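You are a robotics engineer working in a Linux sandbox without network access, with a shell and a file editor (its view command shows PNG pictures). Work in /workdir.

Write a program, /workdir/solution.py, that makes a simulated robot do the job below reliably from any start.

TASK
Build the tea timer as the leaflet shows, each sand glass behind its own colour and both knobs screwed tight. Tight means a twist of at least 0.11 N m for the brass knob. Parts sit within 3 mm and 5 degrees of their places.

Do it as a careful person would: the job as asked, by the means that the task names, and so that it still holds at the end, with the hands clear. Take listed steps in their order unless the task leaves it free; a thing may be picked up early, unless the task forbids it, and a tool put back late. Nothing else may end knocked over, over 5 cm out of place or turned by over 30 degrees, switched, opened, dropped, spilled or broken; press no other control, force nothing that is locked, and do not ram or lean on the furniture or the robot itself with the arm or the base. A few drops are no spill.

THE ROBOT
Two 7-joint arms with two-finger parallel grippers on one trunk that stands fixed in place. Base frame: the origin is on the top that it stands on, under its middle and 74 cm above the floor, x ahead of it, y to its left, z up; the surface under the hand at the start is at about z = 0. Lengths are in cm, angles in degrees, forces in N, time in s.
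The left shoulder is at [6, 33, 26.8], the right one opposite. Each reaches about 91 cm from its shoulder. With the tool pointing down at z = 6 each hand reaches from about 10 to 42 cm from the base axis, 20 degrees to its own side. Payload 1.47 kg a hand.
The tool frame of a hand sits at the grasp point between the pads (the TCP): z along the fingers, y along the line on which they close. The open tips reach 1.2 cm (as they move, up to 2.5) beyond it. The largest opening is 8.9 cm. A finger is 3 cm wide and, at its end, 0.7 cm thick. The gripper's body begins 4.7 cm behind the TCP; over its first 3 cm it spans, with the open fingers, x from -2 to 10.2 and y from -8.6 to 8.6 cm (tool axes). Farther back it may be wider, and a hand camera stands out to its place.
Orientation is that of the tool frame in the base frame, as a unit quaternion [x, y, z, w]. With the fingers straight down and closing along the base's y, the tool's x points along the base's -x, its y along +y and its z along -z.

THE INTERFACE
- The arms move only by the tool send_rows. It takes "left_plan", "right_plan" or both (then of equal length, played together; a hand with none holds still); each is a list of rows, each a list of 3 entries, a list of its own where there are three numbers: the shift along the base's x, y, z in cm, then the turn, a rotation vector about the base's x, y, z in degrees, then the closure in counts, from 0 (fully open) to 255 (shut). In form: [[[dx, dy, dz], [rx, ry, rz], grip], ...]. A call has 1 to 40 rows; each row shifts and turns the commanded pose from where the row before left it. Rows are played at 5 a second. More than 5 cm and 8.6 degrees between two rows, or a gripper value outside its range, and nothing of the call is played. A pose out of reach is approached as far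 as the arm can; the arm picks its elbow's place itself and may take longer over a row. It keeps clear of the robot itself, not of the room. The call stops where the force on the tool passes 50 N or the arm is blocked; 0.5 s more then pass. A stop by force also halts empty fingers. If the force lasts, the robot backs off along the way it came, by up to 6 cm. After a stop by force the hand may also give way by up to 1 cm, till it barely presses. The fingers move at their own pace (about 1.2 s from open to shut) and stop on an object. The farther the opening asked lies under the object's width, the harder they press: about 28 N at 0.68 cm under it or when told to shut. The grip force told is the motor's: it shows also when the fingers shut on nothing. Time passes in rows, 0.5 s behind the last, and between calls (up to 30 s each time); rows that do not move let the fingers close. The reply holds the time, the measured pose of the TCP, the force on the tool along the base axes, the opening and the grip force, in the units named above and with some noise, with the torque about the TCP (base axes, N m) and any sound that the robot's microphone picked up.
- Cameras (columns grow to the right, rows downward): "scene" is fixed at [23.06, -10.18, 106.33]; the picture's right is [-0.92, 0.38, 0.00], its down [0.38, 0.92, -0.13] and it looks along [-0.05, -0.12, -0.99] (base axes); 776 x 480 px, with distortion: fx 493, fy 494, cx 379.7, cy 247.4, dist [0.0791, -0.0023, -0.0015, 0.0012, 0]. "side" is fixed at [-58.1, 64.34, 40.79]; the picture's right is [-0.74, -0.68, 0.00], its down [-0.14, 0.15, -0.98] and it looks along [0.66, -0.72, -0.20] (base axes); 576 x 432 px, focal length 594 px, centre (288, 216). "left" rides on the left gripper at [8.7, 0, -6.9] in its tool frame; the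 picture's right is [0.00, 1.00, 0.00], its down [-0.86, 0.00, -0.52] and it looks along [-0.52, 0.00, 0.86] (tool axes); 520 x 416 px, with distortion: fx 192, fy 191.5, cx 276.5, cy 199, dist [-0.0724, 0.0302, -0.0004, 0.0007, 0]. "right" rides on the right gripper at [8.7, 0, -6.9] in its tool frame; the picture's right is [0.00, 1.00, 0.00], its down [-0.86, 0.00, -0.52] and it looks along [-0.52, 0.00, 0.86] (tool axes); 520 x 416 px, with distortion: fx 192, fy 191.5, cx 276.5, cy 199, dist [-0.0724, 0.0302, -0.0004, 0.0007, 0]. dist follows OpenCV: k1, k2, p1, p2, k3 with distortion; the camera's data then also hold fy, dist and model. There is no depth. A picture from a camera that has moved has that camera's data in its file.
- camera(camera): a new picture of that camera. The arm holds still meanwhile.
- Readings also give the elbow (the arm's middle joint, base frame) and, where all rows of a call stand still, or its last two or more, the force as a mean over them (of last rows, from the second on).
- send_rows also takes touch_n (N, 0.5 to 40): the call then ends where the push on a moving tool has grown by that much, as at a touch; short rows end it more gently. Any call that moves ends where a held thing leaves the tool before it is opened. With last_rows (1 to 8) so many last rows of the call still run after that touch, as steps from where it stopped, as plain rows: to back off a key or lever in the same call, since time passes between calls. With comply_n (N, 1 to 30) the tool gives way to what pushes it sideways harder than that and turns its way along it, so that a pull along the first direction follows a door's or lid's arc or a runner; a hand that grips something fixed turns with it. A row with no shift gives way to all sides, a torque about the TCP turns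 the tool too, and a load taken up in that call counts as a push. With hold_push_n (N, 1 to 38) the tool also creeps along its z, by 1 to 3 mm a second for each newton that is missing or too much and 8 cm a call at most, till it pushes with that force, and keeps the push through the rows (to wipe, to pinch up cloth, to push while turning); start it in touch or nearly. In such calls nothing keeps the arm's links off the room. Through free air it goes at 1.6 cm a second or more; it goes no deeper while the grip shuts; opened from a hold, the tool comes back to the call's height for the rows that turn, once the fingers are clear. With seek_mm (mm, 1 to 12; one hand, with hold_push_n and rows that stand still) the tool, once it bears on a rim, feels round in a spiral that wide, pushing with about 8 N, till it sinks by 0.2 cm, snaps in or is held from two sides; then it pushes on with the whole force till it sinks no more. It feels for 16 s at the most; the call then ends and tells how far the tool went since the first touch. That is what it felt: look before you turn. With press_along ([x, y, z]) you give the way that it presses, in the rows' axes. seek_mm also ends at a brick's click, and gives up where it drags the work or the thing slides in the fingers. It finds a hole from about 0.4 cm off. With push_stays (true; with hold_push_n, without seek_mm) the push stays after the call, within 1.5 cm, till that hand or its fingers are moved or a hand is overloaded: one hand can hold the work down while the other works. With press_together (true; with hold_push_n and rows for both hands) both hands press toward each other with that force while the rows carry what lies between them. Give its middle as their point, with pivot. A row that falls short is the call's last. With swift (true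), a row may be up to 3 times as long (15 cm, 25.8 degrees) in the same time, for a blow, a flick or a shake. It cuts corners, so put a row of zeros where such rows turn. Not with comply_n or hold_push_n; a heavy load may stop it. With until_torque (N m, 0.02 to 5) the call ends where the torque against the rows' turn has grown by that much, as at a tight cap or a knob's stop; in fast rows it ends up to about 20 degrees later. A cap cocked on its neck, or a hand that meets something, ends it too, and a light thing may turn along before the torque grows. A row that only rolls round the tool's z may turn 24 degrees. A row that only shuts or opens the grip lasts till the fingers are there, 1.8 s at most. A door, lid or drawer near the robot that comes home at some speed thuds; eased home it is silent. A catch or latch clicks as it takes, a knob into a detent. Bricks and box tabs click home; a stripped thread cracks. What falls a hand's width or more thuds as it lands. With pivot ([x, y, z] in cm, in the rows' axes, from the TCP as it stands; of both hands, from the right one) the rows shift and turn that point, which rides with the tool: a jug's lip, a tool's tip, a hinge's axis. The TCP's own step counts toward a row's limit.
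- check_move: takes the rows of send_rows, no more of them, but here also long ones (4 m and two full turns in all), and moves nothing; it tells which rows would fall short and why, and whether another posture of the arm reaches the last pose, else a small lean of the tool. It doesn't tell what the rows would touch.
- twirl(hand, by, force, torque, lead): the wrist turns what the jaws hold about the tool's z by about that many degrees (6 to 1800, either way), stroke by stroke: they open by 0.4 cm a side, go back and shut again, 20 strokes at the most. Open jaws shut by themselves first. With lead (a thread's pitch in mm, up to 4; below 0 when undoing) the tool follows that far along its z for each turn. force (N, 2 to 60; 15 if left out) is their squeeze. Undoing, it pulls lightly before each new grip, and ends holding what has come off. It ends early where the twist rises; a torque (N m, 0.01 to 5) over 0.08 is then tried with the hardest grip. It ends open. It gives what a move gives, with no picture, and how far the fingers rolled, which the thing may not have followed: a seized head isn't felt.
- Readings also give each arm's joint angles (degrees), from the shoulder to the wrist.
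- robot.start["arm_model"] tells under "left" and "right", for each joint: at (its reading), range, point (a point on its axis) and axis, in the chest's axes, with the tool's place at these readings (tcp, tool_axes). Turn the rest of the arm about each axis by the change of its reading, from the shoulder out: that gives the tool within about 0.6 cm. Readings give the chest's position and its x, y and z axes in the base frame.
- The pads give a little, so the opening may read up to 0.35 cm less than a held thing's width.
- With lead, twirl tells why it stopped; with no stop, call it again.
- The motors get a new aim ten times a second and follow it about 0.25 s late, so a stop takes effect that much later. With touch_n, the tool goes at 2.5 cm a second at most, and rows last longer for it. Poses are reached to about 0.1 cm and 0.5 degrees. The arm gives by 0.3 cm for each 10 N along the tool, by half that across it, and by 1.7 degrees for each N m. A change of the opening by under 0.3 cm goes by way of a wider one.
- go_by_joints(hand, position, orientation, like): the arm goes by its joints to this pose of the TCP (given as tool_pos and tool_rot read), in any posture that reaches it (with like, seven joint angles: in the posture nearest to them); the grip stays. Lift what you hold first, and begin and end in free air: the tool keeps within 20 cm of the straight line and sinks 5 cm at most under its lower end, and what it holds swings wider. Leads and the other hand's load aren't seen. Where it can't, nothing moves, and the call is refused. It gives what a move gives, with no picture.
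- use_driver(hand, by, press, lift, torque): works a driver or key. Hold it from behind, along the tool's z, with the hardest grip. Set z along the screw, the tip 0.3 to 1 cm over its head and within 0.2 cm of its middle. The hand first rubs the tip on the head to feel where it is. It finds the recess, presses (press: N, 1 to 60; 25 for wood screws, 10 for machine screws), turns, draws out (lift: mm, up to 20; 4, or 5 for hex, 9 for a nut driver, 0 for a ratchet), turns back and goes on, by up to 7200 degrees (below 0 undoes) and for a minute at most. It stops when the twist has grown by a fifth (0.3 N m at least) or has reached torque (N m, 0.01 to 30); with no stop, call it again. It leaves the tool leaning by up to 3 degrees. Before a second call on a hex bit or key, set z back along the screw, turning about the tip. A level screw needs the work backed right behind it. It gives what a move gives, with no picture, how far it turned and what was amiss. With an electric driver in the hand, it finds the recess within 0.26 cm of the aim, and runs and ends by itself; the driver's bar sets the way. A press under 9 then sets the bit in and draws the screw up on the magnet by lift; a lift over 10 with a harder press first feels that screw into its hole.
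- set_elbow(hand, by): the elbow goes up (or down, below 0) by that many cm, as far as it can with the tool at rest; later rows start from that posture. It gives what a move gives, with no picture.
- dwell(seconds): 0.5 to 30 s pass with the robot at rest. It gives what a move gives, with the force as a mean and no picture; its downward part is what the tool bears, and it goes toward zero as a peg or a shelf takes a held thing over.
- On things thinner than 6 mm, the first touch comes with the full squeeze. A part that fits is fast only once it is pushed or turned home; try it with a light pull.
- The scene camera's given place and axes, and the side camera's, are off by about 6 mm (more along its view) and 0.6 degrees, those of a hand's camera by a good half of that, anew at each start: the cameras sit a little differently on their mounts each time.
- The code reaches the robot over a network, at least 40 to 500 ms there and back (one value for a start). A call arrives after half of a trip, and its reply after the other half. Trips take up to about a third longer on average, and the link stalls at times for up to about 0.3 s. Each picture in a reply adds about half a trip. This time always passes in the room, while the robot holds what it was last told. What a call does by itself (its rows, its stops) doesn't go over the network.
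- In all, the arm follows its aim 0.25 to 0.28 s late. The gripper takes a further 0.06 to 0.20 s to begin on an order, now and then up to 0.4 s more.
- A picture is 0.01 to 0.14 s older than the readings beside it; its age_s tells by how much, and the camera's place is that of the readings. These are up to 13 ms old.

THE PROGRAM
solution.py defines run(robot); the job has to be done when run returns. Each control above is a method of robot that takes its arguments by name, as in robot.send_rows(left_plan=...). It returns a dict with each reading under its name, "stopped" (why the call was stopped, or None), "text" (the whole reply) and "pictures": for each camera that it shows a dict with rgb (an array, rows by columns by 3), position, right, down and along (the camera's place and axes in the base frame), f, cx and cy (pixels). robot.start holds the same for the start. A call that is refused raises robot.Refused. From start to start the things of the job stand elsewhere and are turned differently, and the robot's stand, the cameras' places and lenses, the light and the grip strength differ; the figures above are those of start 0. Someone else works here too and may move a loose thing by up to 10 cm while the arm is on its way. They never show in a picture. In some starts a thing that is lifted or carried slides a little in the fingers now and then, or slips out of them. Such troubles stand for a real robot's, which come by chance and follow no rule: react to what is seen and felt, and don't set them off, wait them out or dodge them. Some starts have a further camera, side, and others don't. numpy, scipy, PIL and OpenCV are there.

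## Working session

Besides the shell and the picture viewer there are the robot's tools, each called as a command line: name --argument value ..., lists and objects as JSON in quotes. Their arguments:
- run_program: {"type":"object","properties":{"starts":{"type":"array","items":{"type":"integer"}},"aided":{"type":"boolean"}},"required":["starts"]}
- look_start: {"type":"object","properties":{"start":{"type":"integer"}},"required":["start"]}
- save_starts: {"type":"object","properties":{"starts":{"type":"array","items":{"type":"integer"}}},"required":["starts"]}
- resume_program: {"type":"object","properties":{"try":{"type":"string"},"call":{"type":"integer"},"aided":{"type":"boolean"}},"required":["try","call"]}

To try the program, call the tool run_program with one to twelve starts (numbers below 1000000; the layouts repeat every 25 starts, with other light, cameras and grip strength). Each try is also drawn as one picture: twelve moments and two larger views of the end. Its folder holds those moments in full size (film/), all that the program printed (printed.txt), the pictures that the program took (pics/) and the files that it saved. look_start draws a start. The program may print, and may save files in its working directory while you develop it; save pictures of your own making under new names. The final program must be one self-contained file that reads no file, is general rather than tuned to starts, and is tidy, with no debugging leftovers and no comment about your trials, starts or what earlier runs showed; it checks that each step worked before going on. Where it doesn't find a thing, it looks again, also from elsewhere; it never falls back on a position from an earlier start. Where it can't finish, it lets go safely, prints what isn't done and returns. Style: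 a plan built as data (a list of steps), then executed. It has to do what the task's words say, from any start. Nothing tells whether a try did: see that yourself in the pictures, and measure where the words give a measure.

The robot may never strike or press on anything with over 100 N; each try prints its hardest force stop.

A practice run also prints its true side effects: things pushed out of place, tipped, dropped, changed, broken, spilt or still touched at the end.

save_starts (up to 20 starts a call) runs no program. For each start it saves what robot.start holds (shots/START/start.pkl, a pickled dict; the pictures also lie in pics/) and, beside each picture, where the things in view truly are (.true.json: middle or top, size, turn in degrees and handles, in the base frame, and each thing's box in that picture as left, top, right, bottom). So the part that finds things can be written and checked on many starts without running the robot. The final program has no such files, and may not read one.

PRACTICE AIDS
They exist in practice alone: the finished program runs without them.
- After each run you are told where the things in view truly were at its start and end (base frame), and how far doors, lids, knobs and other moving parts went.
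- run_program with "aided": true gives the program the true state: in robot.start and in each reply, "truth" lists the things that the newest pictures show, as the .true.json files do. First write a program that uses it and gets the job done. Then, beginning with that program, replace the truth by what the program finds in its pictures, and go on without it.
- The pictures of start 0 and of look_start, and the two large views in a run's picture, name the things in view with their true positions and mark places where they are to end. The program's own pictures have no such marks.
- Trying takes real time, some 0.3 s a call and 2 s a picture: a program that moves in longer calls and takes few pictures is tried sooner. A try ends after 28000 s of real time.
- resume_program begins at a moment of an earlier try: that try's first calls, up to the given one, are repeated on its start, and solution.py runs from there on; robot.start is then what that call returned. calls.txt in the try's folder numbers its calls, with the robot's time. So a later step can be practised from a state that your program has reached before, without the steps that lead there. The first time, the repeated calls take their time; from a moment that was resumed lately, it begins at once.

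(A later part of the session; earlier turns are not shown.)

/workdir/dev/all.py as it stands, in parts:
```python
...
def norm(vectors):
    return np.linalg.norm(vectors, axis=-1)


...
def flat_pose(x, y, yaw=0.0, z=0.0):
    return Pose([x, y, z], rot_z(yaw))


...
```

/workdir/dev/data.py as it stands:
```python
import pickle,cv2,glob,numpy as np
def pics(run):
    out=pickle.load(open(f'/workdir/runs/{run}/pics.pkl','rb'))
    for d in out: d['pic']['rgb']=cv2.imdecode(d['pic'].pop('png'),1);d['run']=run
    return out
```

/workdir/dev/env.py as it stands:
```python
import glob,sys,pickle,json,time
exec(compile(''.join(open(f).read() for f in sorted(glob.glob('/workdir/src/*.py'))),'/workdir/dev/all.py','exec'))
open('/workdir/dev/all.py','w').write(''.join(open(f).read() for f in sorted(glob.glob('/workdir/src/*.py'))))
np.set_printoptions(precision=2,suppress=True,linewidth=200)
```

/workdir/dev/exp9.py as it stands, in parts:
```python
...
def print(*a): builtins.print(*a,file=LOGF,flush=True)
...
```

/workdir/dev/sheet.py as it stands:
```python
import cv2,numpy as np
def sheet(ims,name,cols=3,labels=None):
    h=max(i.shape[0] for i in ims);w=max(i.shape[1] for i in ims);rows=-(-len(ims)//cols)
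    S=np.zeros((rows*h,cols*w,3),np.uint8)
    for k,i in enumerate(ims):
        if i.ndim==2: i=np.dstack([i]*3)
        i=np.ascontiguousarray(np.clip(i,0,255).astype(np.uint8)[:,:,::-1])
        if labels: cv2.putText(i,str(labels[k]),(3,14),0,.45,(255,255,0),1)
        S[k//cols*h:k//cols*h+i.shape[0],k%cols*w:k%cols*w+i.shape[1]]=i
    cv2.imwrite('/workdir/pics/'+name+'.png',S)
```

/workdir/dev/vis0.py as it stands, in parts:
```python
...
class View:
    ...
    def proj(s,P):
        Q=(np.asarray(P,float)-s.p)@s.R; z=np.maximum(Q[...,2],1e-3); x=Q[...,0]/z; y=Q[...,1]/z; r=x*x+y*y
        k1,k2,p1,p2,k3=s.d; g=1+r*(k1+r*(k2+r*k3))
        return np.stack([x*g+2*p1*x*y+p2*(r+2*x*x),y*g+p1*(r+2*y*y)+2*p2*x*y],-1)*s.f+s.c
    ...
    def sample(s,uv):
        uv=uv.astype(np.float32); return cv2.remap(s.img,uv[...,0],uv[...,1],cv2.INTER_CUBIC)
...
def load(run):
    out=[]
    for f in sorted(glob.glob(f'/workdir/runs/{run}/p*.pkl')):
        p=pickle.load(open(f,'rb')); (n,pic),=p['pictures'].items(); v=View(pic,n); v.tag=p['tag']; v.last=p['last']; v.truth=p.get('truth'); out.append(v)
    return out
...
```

```bash
cd /workdir && cat dev/fit0.py dev/fit1.py | head -120; ls runs; cat > dev/v1.py <<'E'
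exec(open('/workdir/dev/env.py').read())
sys.path.insert(0,'/workdir/dev')
from data import pics
from sheet import sheet
P=pics('019_start100')
print([(d['tag'],d['hand']) for d in P])
print(P[0]['pic'].keys())
sheet([d['pic']['rgb'] for d in P[:9]],'a',3,[d['tag'] for d in P[:9]])
for k,t in P[3]['truth'].items(): print(k,t['centre'],t.get('yaw'))
E
python dev/v1.py
```

```text
import sys;sys.path.insert(0,'/workdir/dev')
from vis0 import *
def rect(cx,cy,hx,hy,z,step=.4,m=.2):
    P=[];N=[]
    for s in (-1,1):
        for x in np.linspace(-hx+m,hx-m,max(2,int(2*hx/step))): P.append([cx+x,cy+s*hy,z]);N.append([0,s,0])
        for y in np.linspace(-hy+m,hy-m,max(3,int(2*hy/step))): P.append([cx+s*hx,cy+y,z]);N.append([s,0,0])
    return np.array(P),np.array(N,float)
def circ(cx,cy,r,z,n=24):
    a=np.arange(n)*2*np.pi/n;N=np.c_[np.cos(a),np.sin(a),0*a];return N*r+[cx,cy,z],N
def model(g):
    z,sy,sr,py,phx,phy,sx,hx,hy=g
    L=[rect(0,0,hx,hy,z)+(0,)]+[circ(k*sx,sy,sr,z)+(1,) for k in(-1,0,1)]+[rect(k*sx,py,phx,phy,z,.3)+(2,) for k in (-1,0,1)]
    return np.vstack([l[0] for l in L]),np.vstack([l[1] for l in L]),np.concatenate([[l[2]]*len(l[0]) for l in L])
def place(P,pose,vec=False):
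    Q=Rot.from_euler('z',pose[2],degrees=True).apply(P);return Q if vec else Q+[pose[0],pose[1],0]
def measure(v,g,pose,rng):
    P,N,K=model(g);P=place(P,pose);N=place(N,pose,True);T=np.cross([0,0,1],N)
    uv=v.proj(P);t=v.proj(P+.01*T)-uv;n=np.c_[t[:,1],-t[:,0]];n/=np.linalg.norm(n,axis=1)[:,None];n*=np.sign((n*(v.proj(P+.01*N)-uv)).sum(1))[:,None]
    s=np.arange(-rng-1,rng+1.01,.25);S=v.sample(uv[:,None]+n[:,None]*s[None,:,None])
    Y=S@np.array([.3,.59,.11]);ch=np.where((K==0)[:,None],-S[...,2],np.where((K==2)[:,None],S[...,2],Y))
    G=ch[:,6:]-ch[:,:-6];ss=s[3:-3];i=np.clip(G.argmax(1),1,len(ss)-2);r=np.arange(len(i));a,b,c=G[r,i-1],G[r,i],G[r,i+1]
    d=ss[i]+.25*np.clip(.5*(a-c)/np.minimum(a-2*b+c,-1e-6),-1,1)
    ok=(b>10)&(Y.min(1)>25)&(uv[:,1]>3)&(uv[:,1]<330)&((K!=0)|(((v.p-P)*N).sum(1)<0))
    return uv+n*d[:,None],n,ok
if __name__=='__main__':
    V=[v for i,v in enumerate(load('005_start20')) if v.tag=='base' and i<36]
    x=np.r_[22.9,-13,-64.5,np.zeros(12),2,.6,1.1,-1.6,1.75,.5,4,9.8,3.6]
    E=lambda x,v:x[3:9] if v.name=='left' else x[9:15]
    for it,rng in enumerate((4,4,3,2,1.5,1.5)):
        M=[measure(v.set(E(x,v)),x[15:],x[:3],rng) for v in V];x0=x.copy()
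        def res(x,per=False):
            P=place(model(x0[15:])[0],x[:3]) if it<2 else place(modelfix(x[15:]),x[:3])
            o=[((v.set(E(x,v)).proj(P)-m)*n).sum(1)[ok] for v,(m,n,ok) in zip(V,M)]
            return o if per else np.concatenate(o+[(x-x0)*.1,[(x[15]-2)*1000]])
        def modelfix(g):
            P0=model(x0[15:])[0];return P0+sum((model(x0[15:]+1e-7*e)[0]-P0)*1e7*d for e,d in zip(np.eye(9),g-x0[15:]))
        x=least_squares(res,x,loss='cauchy',f_scale=max(.3,rng/4),max_nfev=15).x
        print(x[:3],x[3:9],x[9:15],x[15:],np.median(abs(res(x))))
    for v in V:
        m,n,ok=measure(v.set(E(x,v)),x[15:],x[:3],1.5);P=model(x[15:])[0]
        r=least_squares(lambda p:((v.proj(place(P,p)+[0,0,p[3]])-m)*n).sum(1)[ok],np.r_[x[:3],0],loss='cauchy',f_scale=.3)
        print(v.name,r.x-np.r_[x[:3],0],ok.sum(),np.median(abs(r.fun)).round(2),v.last[v.name+'_joint angles'])
import sys;sys.path.insert(0,'/workdir/dev')
from fit0 import *
import fit0
def place(P,pose,vec=False):
    Q=(Rot.from_rotvec(np.radians([pose[4],pose[5],0]))*Rot.from_euler('z',pose[2],degrees=True)).apply(P);return Q if vec else Q+[pose[0],pose[1],pose[3]]
fit0.place=place
g=np.array([2,.6,1.115,-1.65,1.75,.5,4,9.79,3.58]);P0=model(g)[0]
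for h in ('left','right'):
  for tilt in (0,1):
    V=[v for i,v in enumerate(load('005_start20')) if v.tag=='base' and i<36 and v.name==h]
    x=np.r_[22.9,-13,-64.5,0,0,0,np.zeros(6)]
    for it,rng in enumerate((5,4,3,2,1.5,1.5)):
        M=[measure(v.set(x[6:]),g,x[:6],rng) for v in V];x0=x.copy()
        def res(x):
            P=place(P0,x[:6]);return np.concatenate([((v.set(x[6:]).proj(P)-m)*n).sum(1)[ok] for v,(m,n,ok) in zip(V,M)]+[x[4:6]*(0 if tilt else 1000)])
        r=least_squares(res,x,loss='soft_l1',f_scale=max(.3,rng/4),max_nfev=25);x=r.x
    print(h,x,np.median(abs(res(x))));print('  sd',.2*np.sqrt(np.diag(np.linalg.inv(r.jac.T@r.jac))))
  for v in V:
        m,n,ok=measure(v.set(x[6:]),g,x[:6],1.5)
        r=least_squares(lambda p:((v.proj(place(P0,np.r_[p,x[4:6]]))-m)*n).sum(1)[ok],x[:4],loss='cauchy',f_scale=.3)
        print('    ',r.x-x[:4],ok.sum(),np.median(abs(r.fun)).round(2))
003_start0
004_start4
005_start20
006_start20
007_start20
008_start20
009_start10
009_start2
009_start4
009_start7
010_start20
011_start20
012_start20
013_start10
014_start27
014_start32
014_start38
014_start39
015_start27
015_start29
015_start32
015_start35
015_start38
016_start20
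017_start20
018_start32
019_start100
019_start103
019_start105
019_start106
019_start109
019_start111
019_start112
019_start114
019_start115
019_start118
019_start122
019_start124
[('rest', 'left'), ('rest', 'right'), ('survey', 'right'), ('survey', 'right'), ('survey', 'right'), ('cal', 'right'), ('cal', 'right'), ('cal', 'right'), ('green sand glass0 side', 'right'), ('green sand glass0 hover', 'right'), ('green sand glass0 lift', 'right'), ('green sand glass0 ins', 'right'), ('red sand glass0 side', 'right'), ('red sand glass0 hover', 'right'), ('red sand glass0 lift', 'right'), ('red sand glass0 ins', 'right'), ('yellow sand glass0 side', 'right'), ('yellow sand glass0 hover', 'right'), ('yellow sand glass0 lift', 'right'), ('yellow sand glass0 ins', 'right'), ('spindle0 side', 'right'), ('spindle0 hover', 'right'), ('spindle0 lift', 'right'), ('spindle0 ins', 'right'), ('spindle1 side', 'right'), ('spindle1 hover', 'right'), ('spindle1 lift', 'right'), ('spindle1 ins', 'right'), ('top bar0 side', 'right'), ('top bar0 hover', 'right'), ('top bar0 lift', 'right'), ('top bar0 ins', 'right'), ('brass knob0 side', 'right'), ('brass knob0 hover', 'right'), ('brass knob0 lift', 'right'), ('brass knob0 ins', 'right'), ('brass knob1 side', 'right'), ('brass knob1 hover', 'right'), ('brass knob1 lift', 'right'), ('brass knob1 ins', 'right')]
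dict_keys(['position', 'right', 'down', 'along', 'f', 'cx', 'cy', 'fy', 'dist', 'model', 'age_s', 'rgb'])
timer base0 [22.0, -17.9, 6.3] -36.0
green sand glass0 [19.4, 1.7, 6.0] 177.0
red sand glass0 [27.6, 6.8, 6.0] 177.0
yellow sand glass0 [20.0, 12.7, 6.0] 177.0
top bar0 [23.3, -42.8, 2.5] -96.0
spindle0 [35.9, -38.1, 5.2] 174.0
spindle1 [34.6, -50.1, 5.2] 174.0
brass knob0 [30.1, -32.8, 1.9] -131.0
brass knob1 [28.5, -44.9, 1.9] 156.0
tea timer leaflet0 [53.8, -14.2, 13.3] -90.0
sand glass board0 [23.2, 7.0, 0.9] -93.0
spindle board0 [29.3, -43.5, 1.5] -96.0
```

View /workdir/pics/a.png

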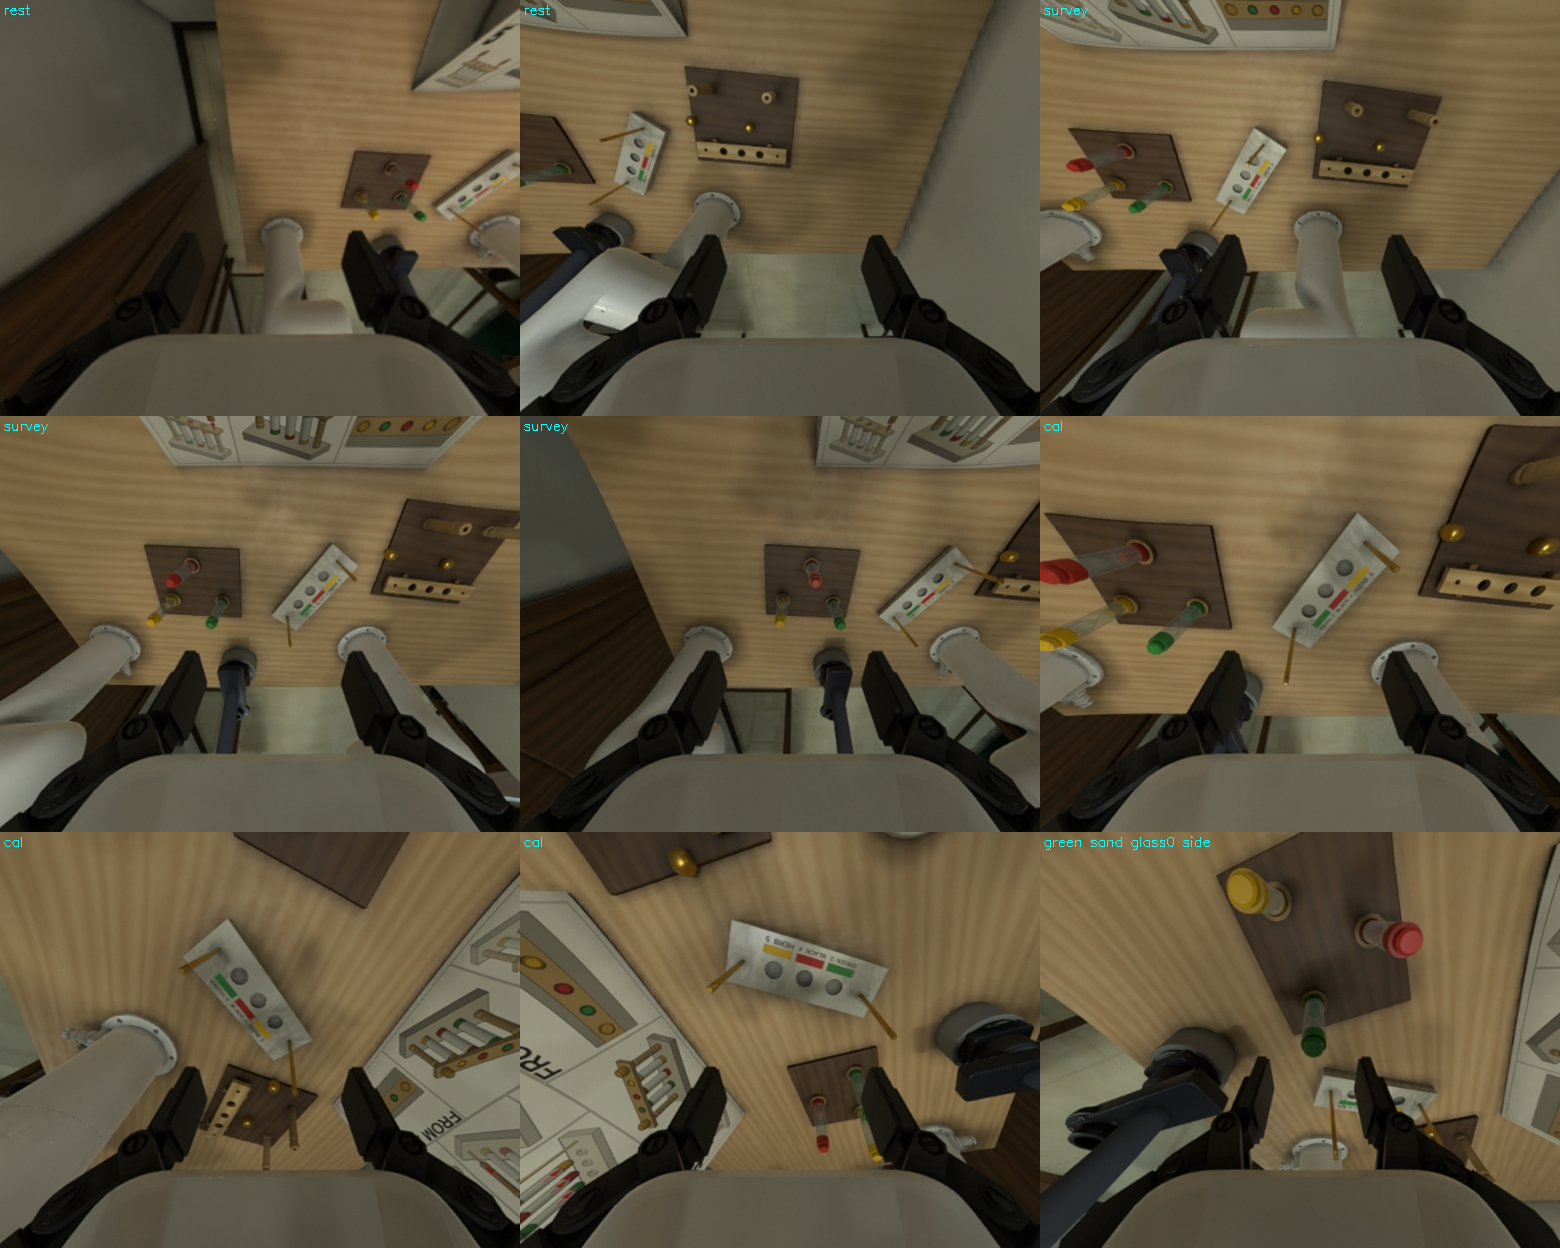

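```bash
cd /workdir && cat > dev/v1.py <<'E'
exec(open('/workdir/dev/env.py').read())
sys.path.insert(0,'/workdir/dev')
from data import pics
from sheet import sheet
P=pics('019_start100')
I=[13,14,15,21,22,23,29,30,31,33,34,35]
sheet([P[i]['pic']['rgb'][:345] for i in I],'a',3,[P[i]['tag'] for i in I])
E
python dev/v1.py; python - <<'E'
import json
A=json.load(open('/workdir/shots/all.json')) if __import__('os').path.exists('/workdir/shots/all.json') else None
print(type(A), list(A)[:3] if A else None)
E
ls /workdir/shots/0
```

```text
<class 'NoneType'> None
all.json
pics
start.pkl
```

View /workdir/pics/a.png

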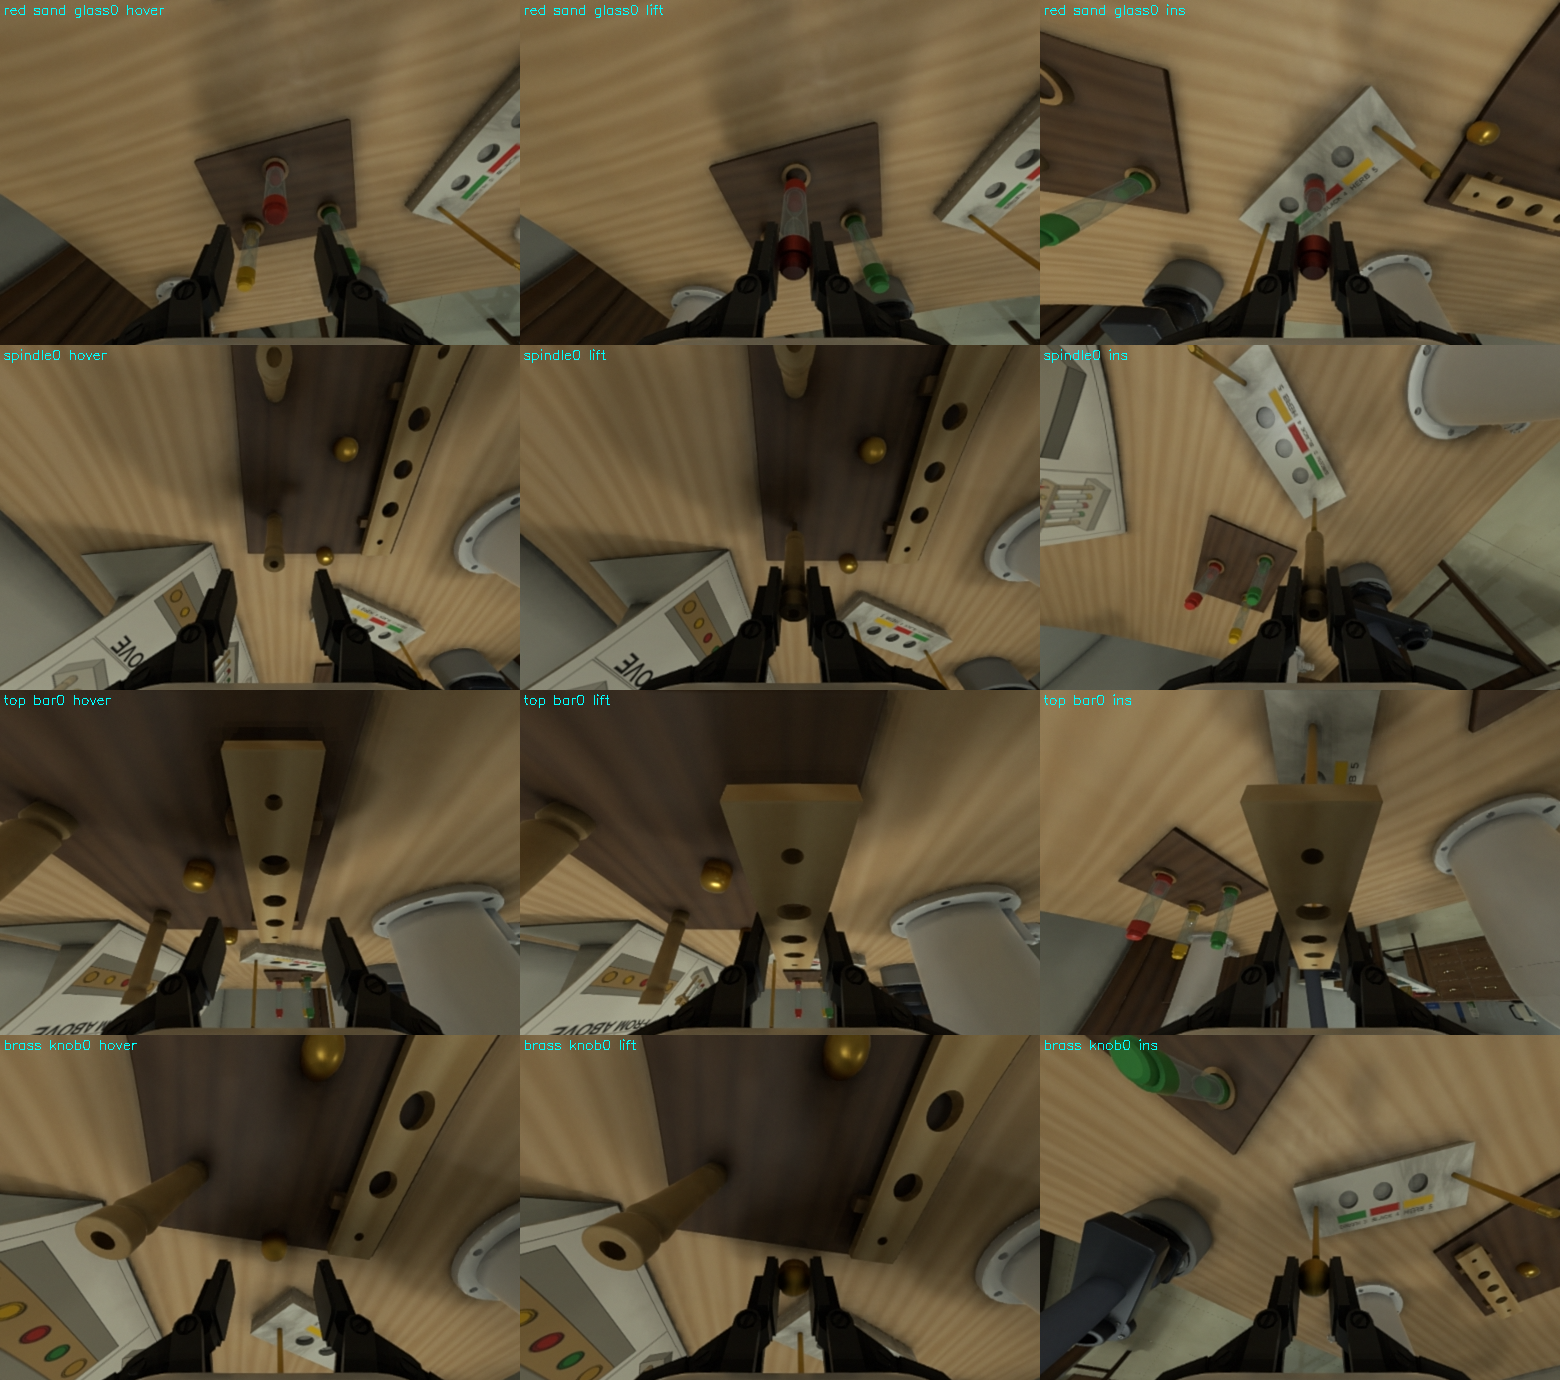

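```bash
cd /workdir && cat > dev/v2.py <<'E'
exec(open('/workdir/dev/env.py').read())
sys.path.insert(0,'/workdir/dev')
from data import pics
from sheet import sheet
import vis0,os
R=sorted(os.path.basename(os.path.dirname(f)) for f in glob.glob('runs/01[59]*/pics.pkl'))
S={};ims=[]
for run in R:
    P=pics(run);ref={}
    for d in P:
        v=vis0.View(d['pic']);T=d['truth']
        if d['tag'] in('rest','survey'):
            g=np.stack(np.meshgrid(np.arange(10,35,1.),np.arange(-45,45,1.),[0.]),-1).reshape(-1,3);uv=v.proj(g);ok=(uv[:,0]>0)&(uv[:,0]<519)&(uv[:,1]>0)&(uv[:,1]<220)
            m=np.median(v.sample(uv[ok][None])[0],0);ref.setdefault(d['hand'],[]).append(m)
        if 'lift' in d['tag'] or 'ins' in d['tag'] or 'lost' in d['tag']: continue
        m=ref[d['hand']][-1]
        def add(name,k,p):
            if k not in T: return
            t=T[k];q=flat_pose(*t['centre'][:2],t['yaw'],t['foot_top_z'][0])(p);uv=v.proj(q)
            if (q-v.p)@v.R[:,2]>3 and 20<uv[0]<500 and 10<uv[1]<215 and norm(q-v.p)<(45 if d['tag']=='survey' else 25):
                c=np.log((v.sample(uv[None,None])[0,0].clip(0)+6)/(m+6));S.setdefault(name,[]).append([c[1],c[0]-c[1],c[1]-c[2]])
        for c,x in (('green',-4),('red',0),('yellow',4)):
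            add(c+' top',c+' sand glass0',[0,0,9.2]);add(c+' bot',c+' sand glass0',[0,0,1.5]);add(c+' patch','timer base0',[x,-1.65,2.2])
        add('white','timer base0',[8,-1.8,2.2]);add('white','timer base0',[2,2.4,2.2])
        for i in '01': add('spindle','spindle'+i,[0,0,4]);add('knob','brass knob'+i,[0,0,1]);add('bore','spindle'+i,[0,0,8.65])
        add('bar','top bar0',[6,0,.8]);add('bar','top bar0',[-6,0,.8]);add('hole','top bar0',[0,0,.8]);add('board','spindle board0',[0,5,.9]);add('board','sand glass board0',[7,6,.9]);add('table','timer base0',[0,7,0])
    print(run,ref['left'][0],ref['right'][0],ref['right'][2],[round(P[i]['pic']['f']) for i in (0,1)]);ims.append(cv2.resize(P[2]['pic']['rgb'][:300],None,fx=.75,fy=.75,interpolation=cv2.INTER_AREA))
for k,v in S.items(): print('%-13s'%k,len(v),*np.percentile(v,[10,50,90],axis=0).T)
sheet(ims,'a',4,R)
E
python dev/v2.py
```

```text
015_start27 [114.681 100.942  73.388] [118.01   95.155  65.443] [105.182  84.914  57.611] [192, 192]
015_start29 [136.097 112.858  77.544] [100.242  77.085  50.655] [118.645  89.491  57.869] [192, 192]
015_start32 [140.84  110.978  72.557] [139.595 108.861  68.793] [141.657 108.506  67.567] [192, 192]
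015_start35 [132.263 104.74   67.938] [126.819  98.555  62.364] [118.676  89.098  55.714] [192, 192]
015_start38 [151.844 119.393  79.041] [148.147 116.451  76.202] [137.01  104.945  68.925] [192, 192]
019_start100 [131.706 105.847  69.86 ] [120.053 101.681  68.014] [117.934  99.519  66.438] [192, 192]
019_start103 [130.719 100.804  64.342] [155.368 116.347  72.353] [129.355  98.318  61.31 ] [192, 192]
019_start105 [125.868  98.438  63.436] [127.638  99.973  63.601] [126.374  97.713  61.326] [192, 192]
019_start106 [131.861 102.75   64.566] [118.469  92.983  57.326] [123.618  98.341  60.997] [192, 192]
019_start109 [113.918  89.382  57.51 ] [120.263  94.556  60.66 ] [105.665  83.276  53.384] [192, 192]
019_start111 [129.5   101.868  65.552] [154.233 121.113  80.628] [133.905 102.751  65.898] [192, 192]
019_start112 [142.712 113.933  78.727] [132.679 105.127  70.668] [112.517  89.409  60.096] [192, 192]
019_start114 [146.679 111.518  74.183] [157.375 122.726  79.766] [151.786 118.833  77.076] [192, 192]
019_start115 [126.558 105.091  73.022] [151.74  127.685  89.85 ] [159.261 133.716  93.558] [192, 192]
019_start118 [135.61  110.039  75.328] [135.603 110.688  75.799] [126.709 102.173  68.611] [192, 192]
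019_start122 [143.182 111.606  72.774] [147.206 115.591  74.421] [127.916  98.41   62.891] [192, 192]
019_start124 [135.913 107.198  70.355] [118.265  89.868  56.394] [99.345 74.896 45.977] [192, 192]
bore          124 [-1.588 -0.463  0.103] [-0.006  0.058  0.253] [-0.008  0.15   0.714]
spindle       220 [-0.689 -0.475 -0.292] [0.025 0.078 0.115] [0.112 0.213 0.315]
knob          235 [-0.551 -0.173  0.515] [-0.02   0.074  0.117] [0.333 0.704 0.875]
board         222 [-0.991 -0.615 -0.435] [-0.003  0.027  0.069] [-0.159 -0.115 -0.04 ]
green patch   53 [-0.207  0.067  0.32 ] [-0.852 -0.669 -0.226] [-0.2    0.222  0.357]
red patch     48 [-0.957 -0.665  0.195] [0.009 0.74  0.854] [-0.249 -0.183 -0.136]
yellow patch  46 [0.021 0.223 0.333] [-0.067  0.016  0.038] [0.093 0.663 0.956]
white         95 [0.122 0.301 0.444] [-0.172 -0.161 -0.144] [-0.253 -0.234 -0.216]
green top     83 [-0.741 -0.33   0.131] [-0.978 -0.863 -0.759] [0.27  0.362 0.641]
green bot     74 [-0.649 -0.513 -0.35 ] [-0.335 -0.29  -0.238] [-0.148 -0.105 -0.036]
red top       102 [-1.624 -0.991 -0.367] [0.481 0.828 1.147] [-0.24  -0.125  0.097]
red bot       115 [-0.756 -0.539 -0.35 ] [-0.042  0.037  0.115] [-0.24  -0.216 -0.178]
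yellow top    86 [-0.566 -0.214  0.265] [0.029 0.074 0.141] [0.734 1.142 1.84 ]
yellow bot    83 [-0.633 -0.453 -0.239] [-0.1   -0.069 -0.029] [-0.069 -0.007  0.08 ]
bar           154 [-0.322  0.003  0.288] [-0.044 -0.012  0.019] [-0.007  0.044  0.098]
hole          95 [-2.066 -1.509 -0.812] [-0.006  0.123  0.234] [-0.181  0.144  0.553]
table         27 [-0.609  0.129  0.26 ] [-0.013  0.001  0.019] [-0.071 -0.039 -0.004]
```

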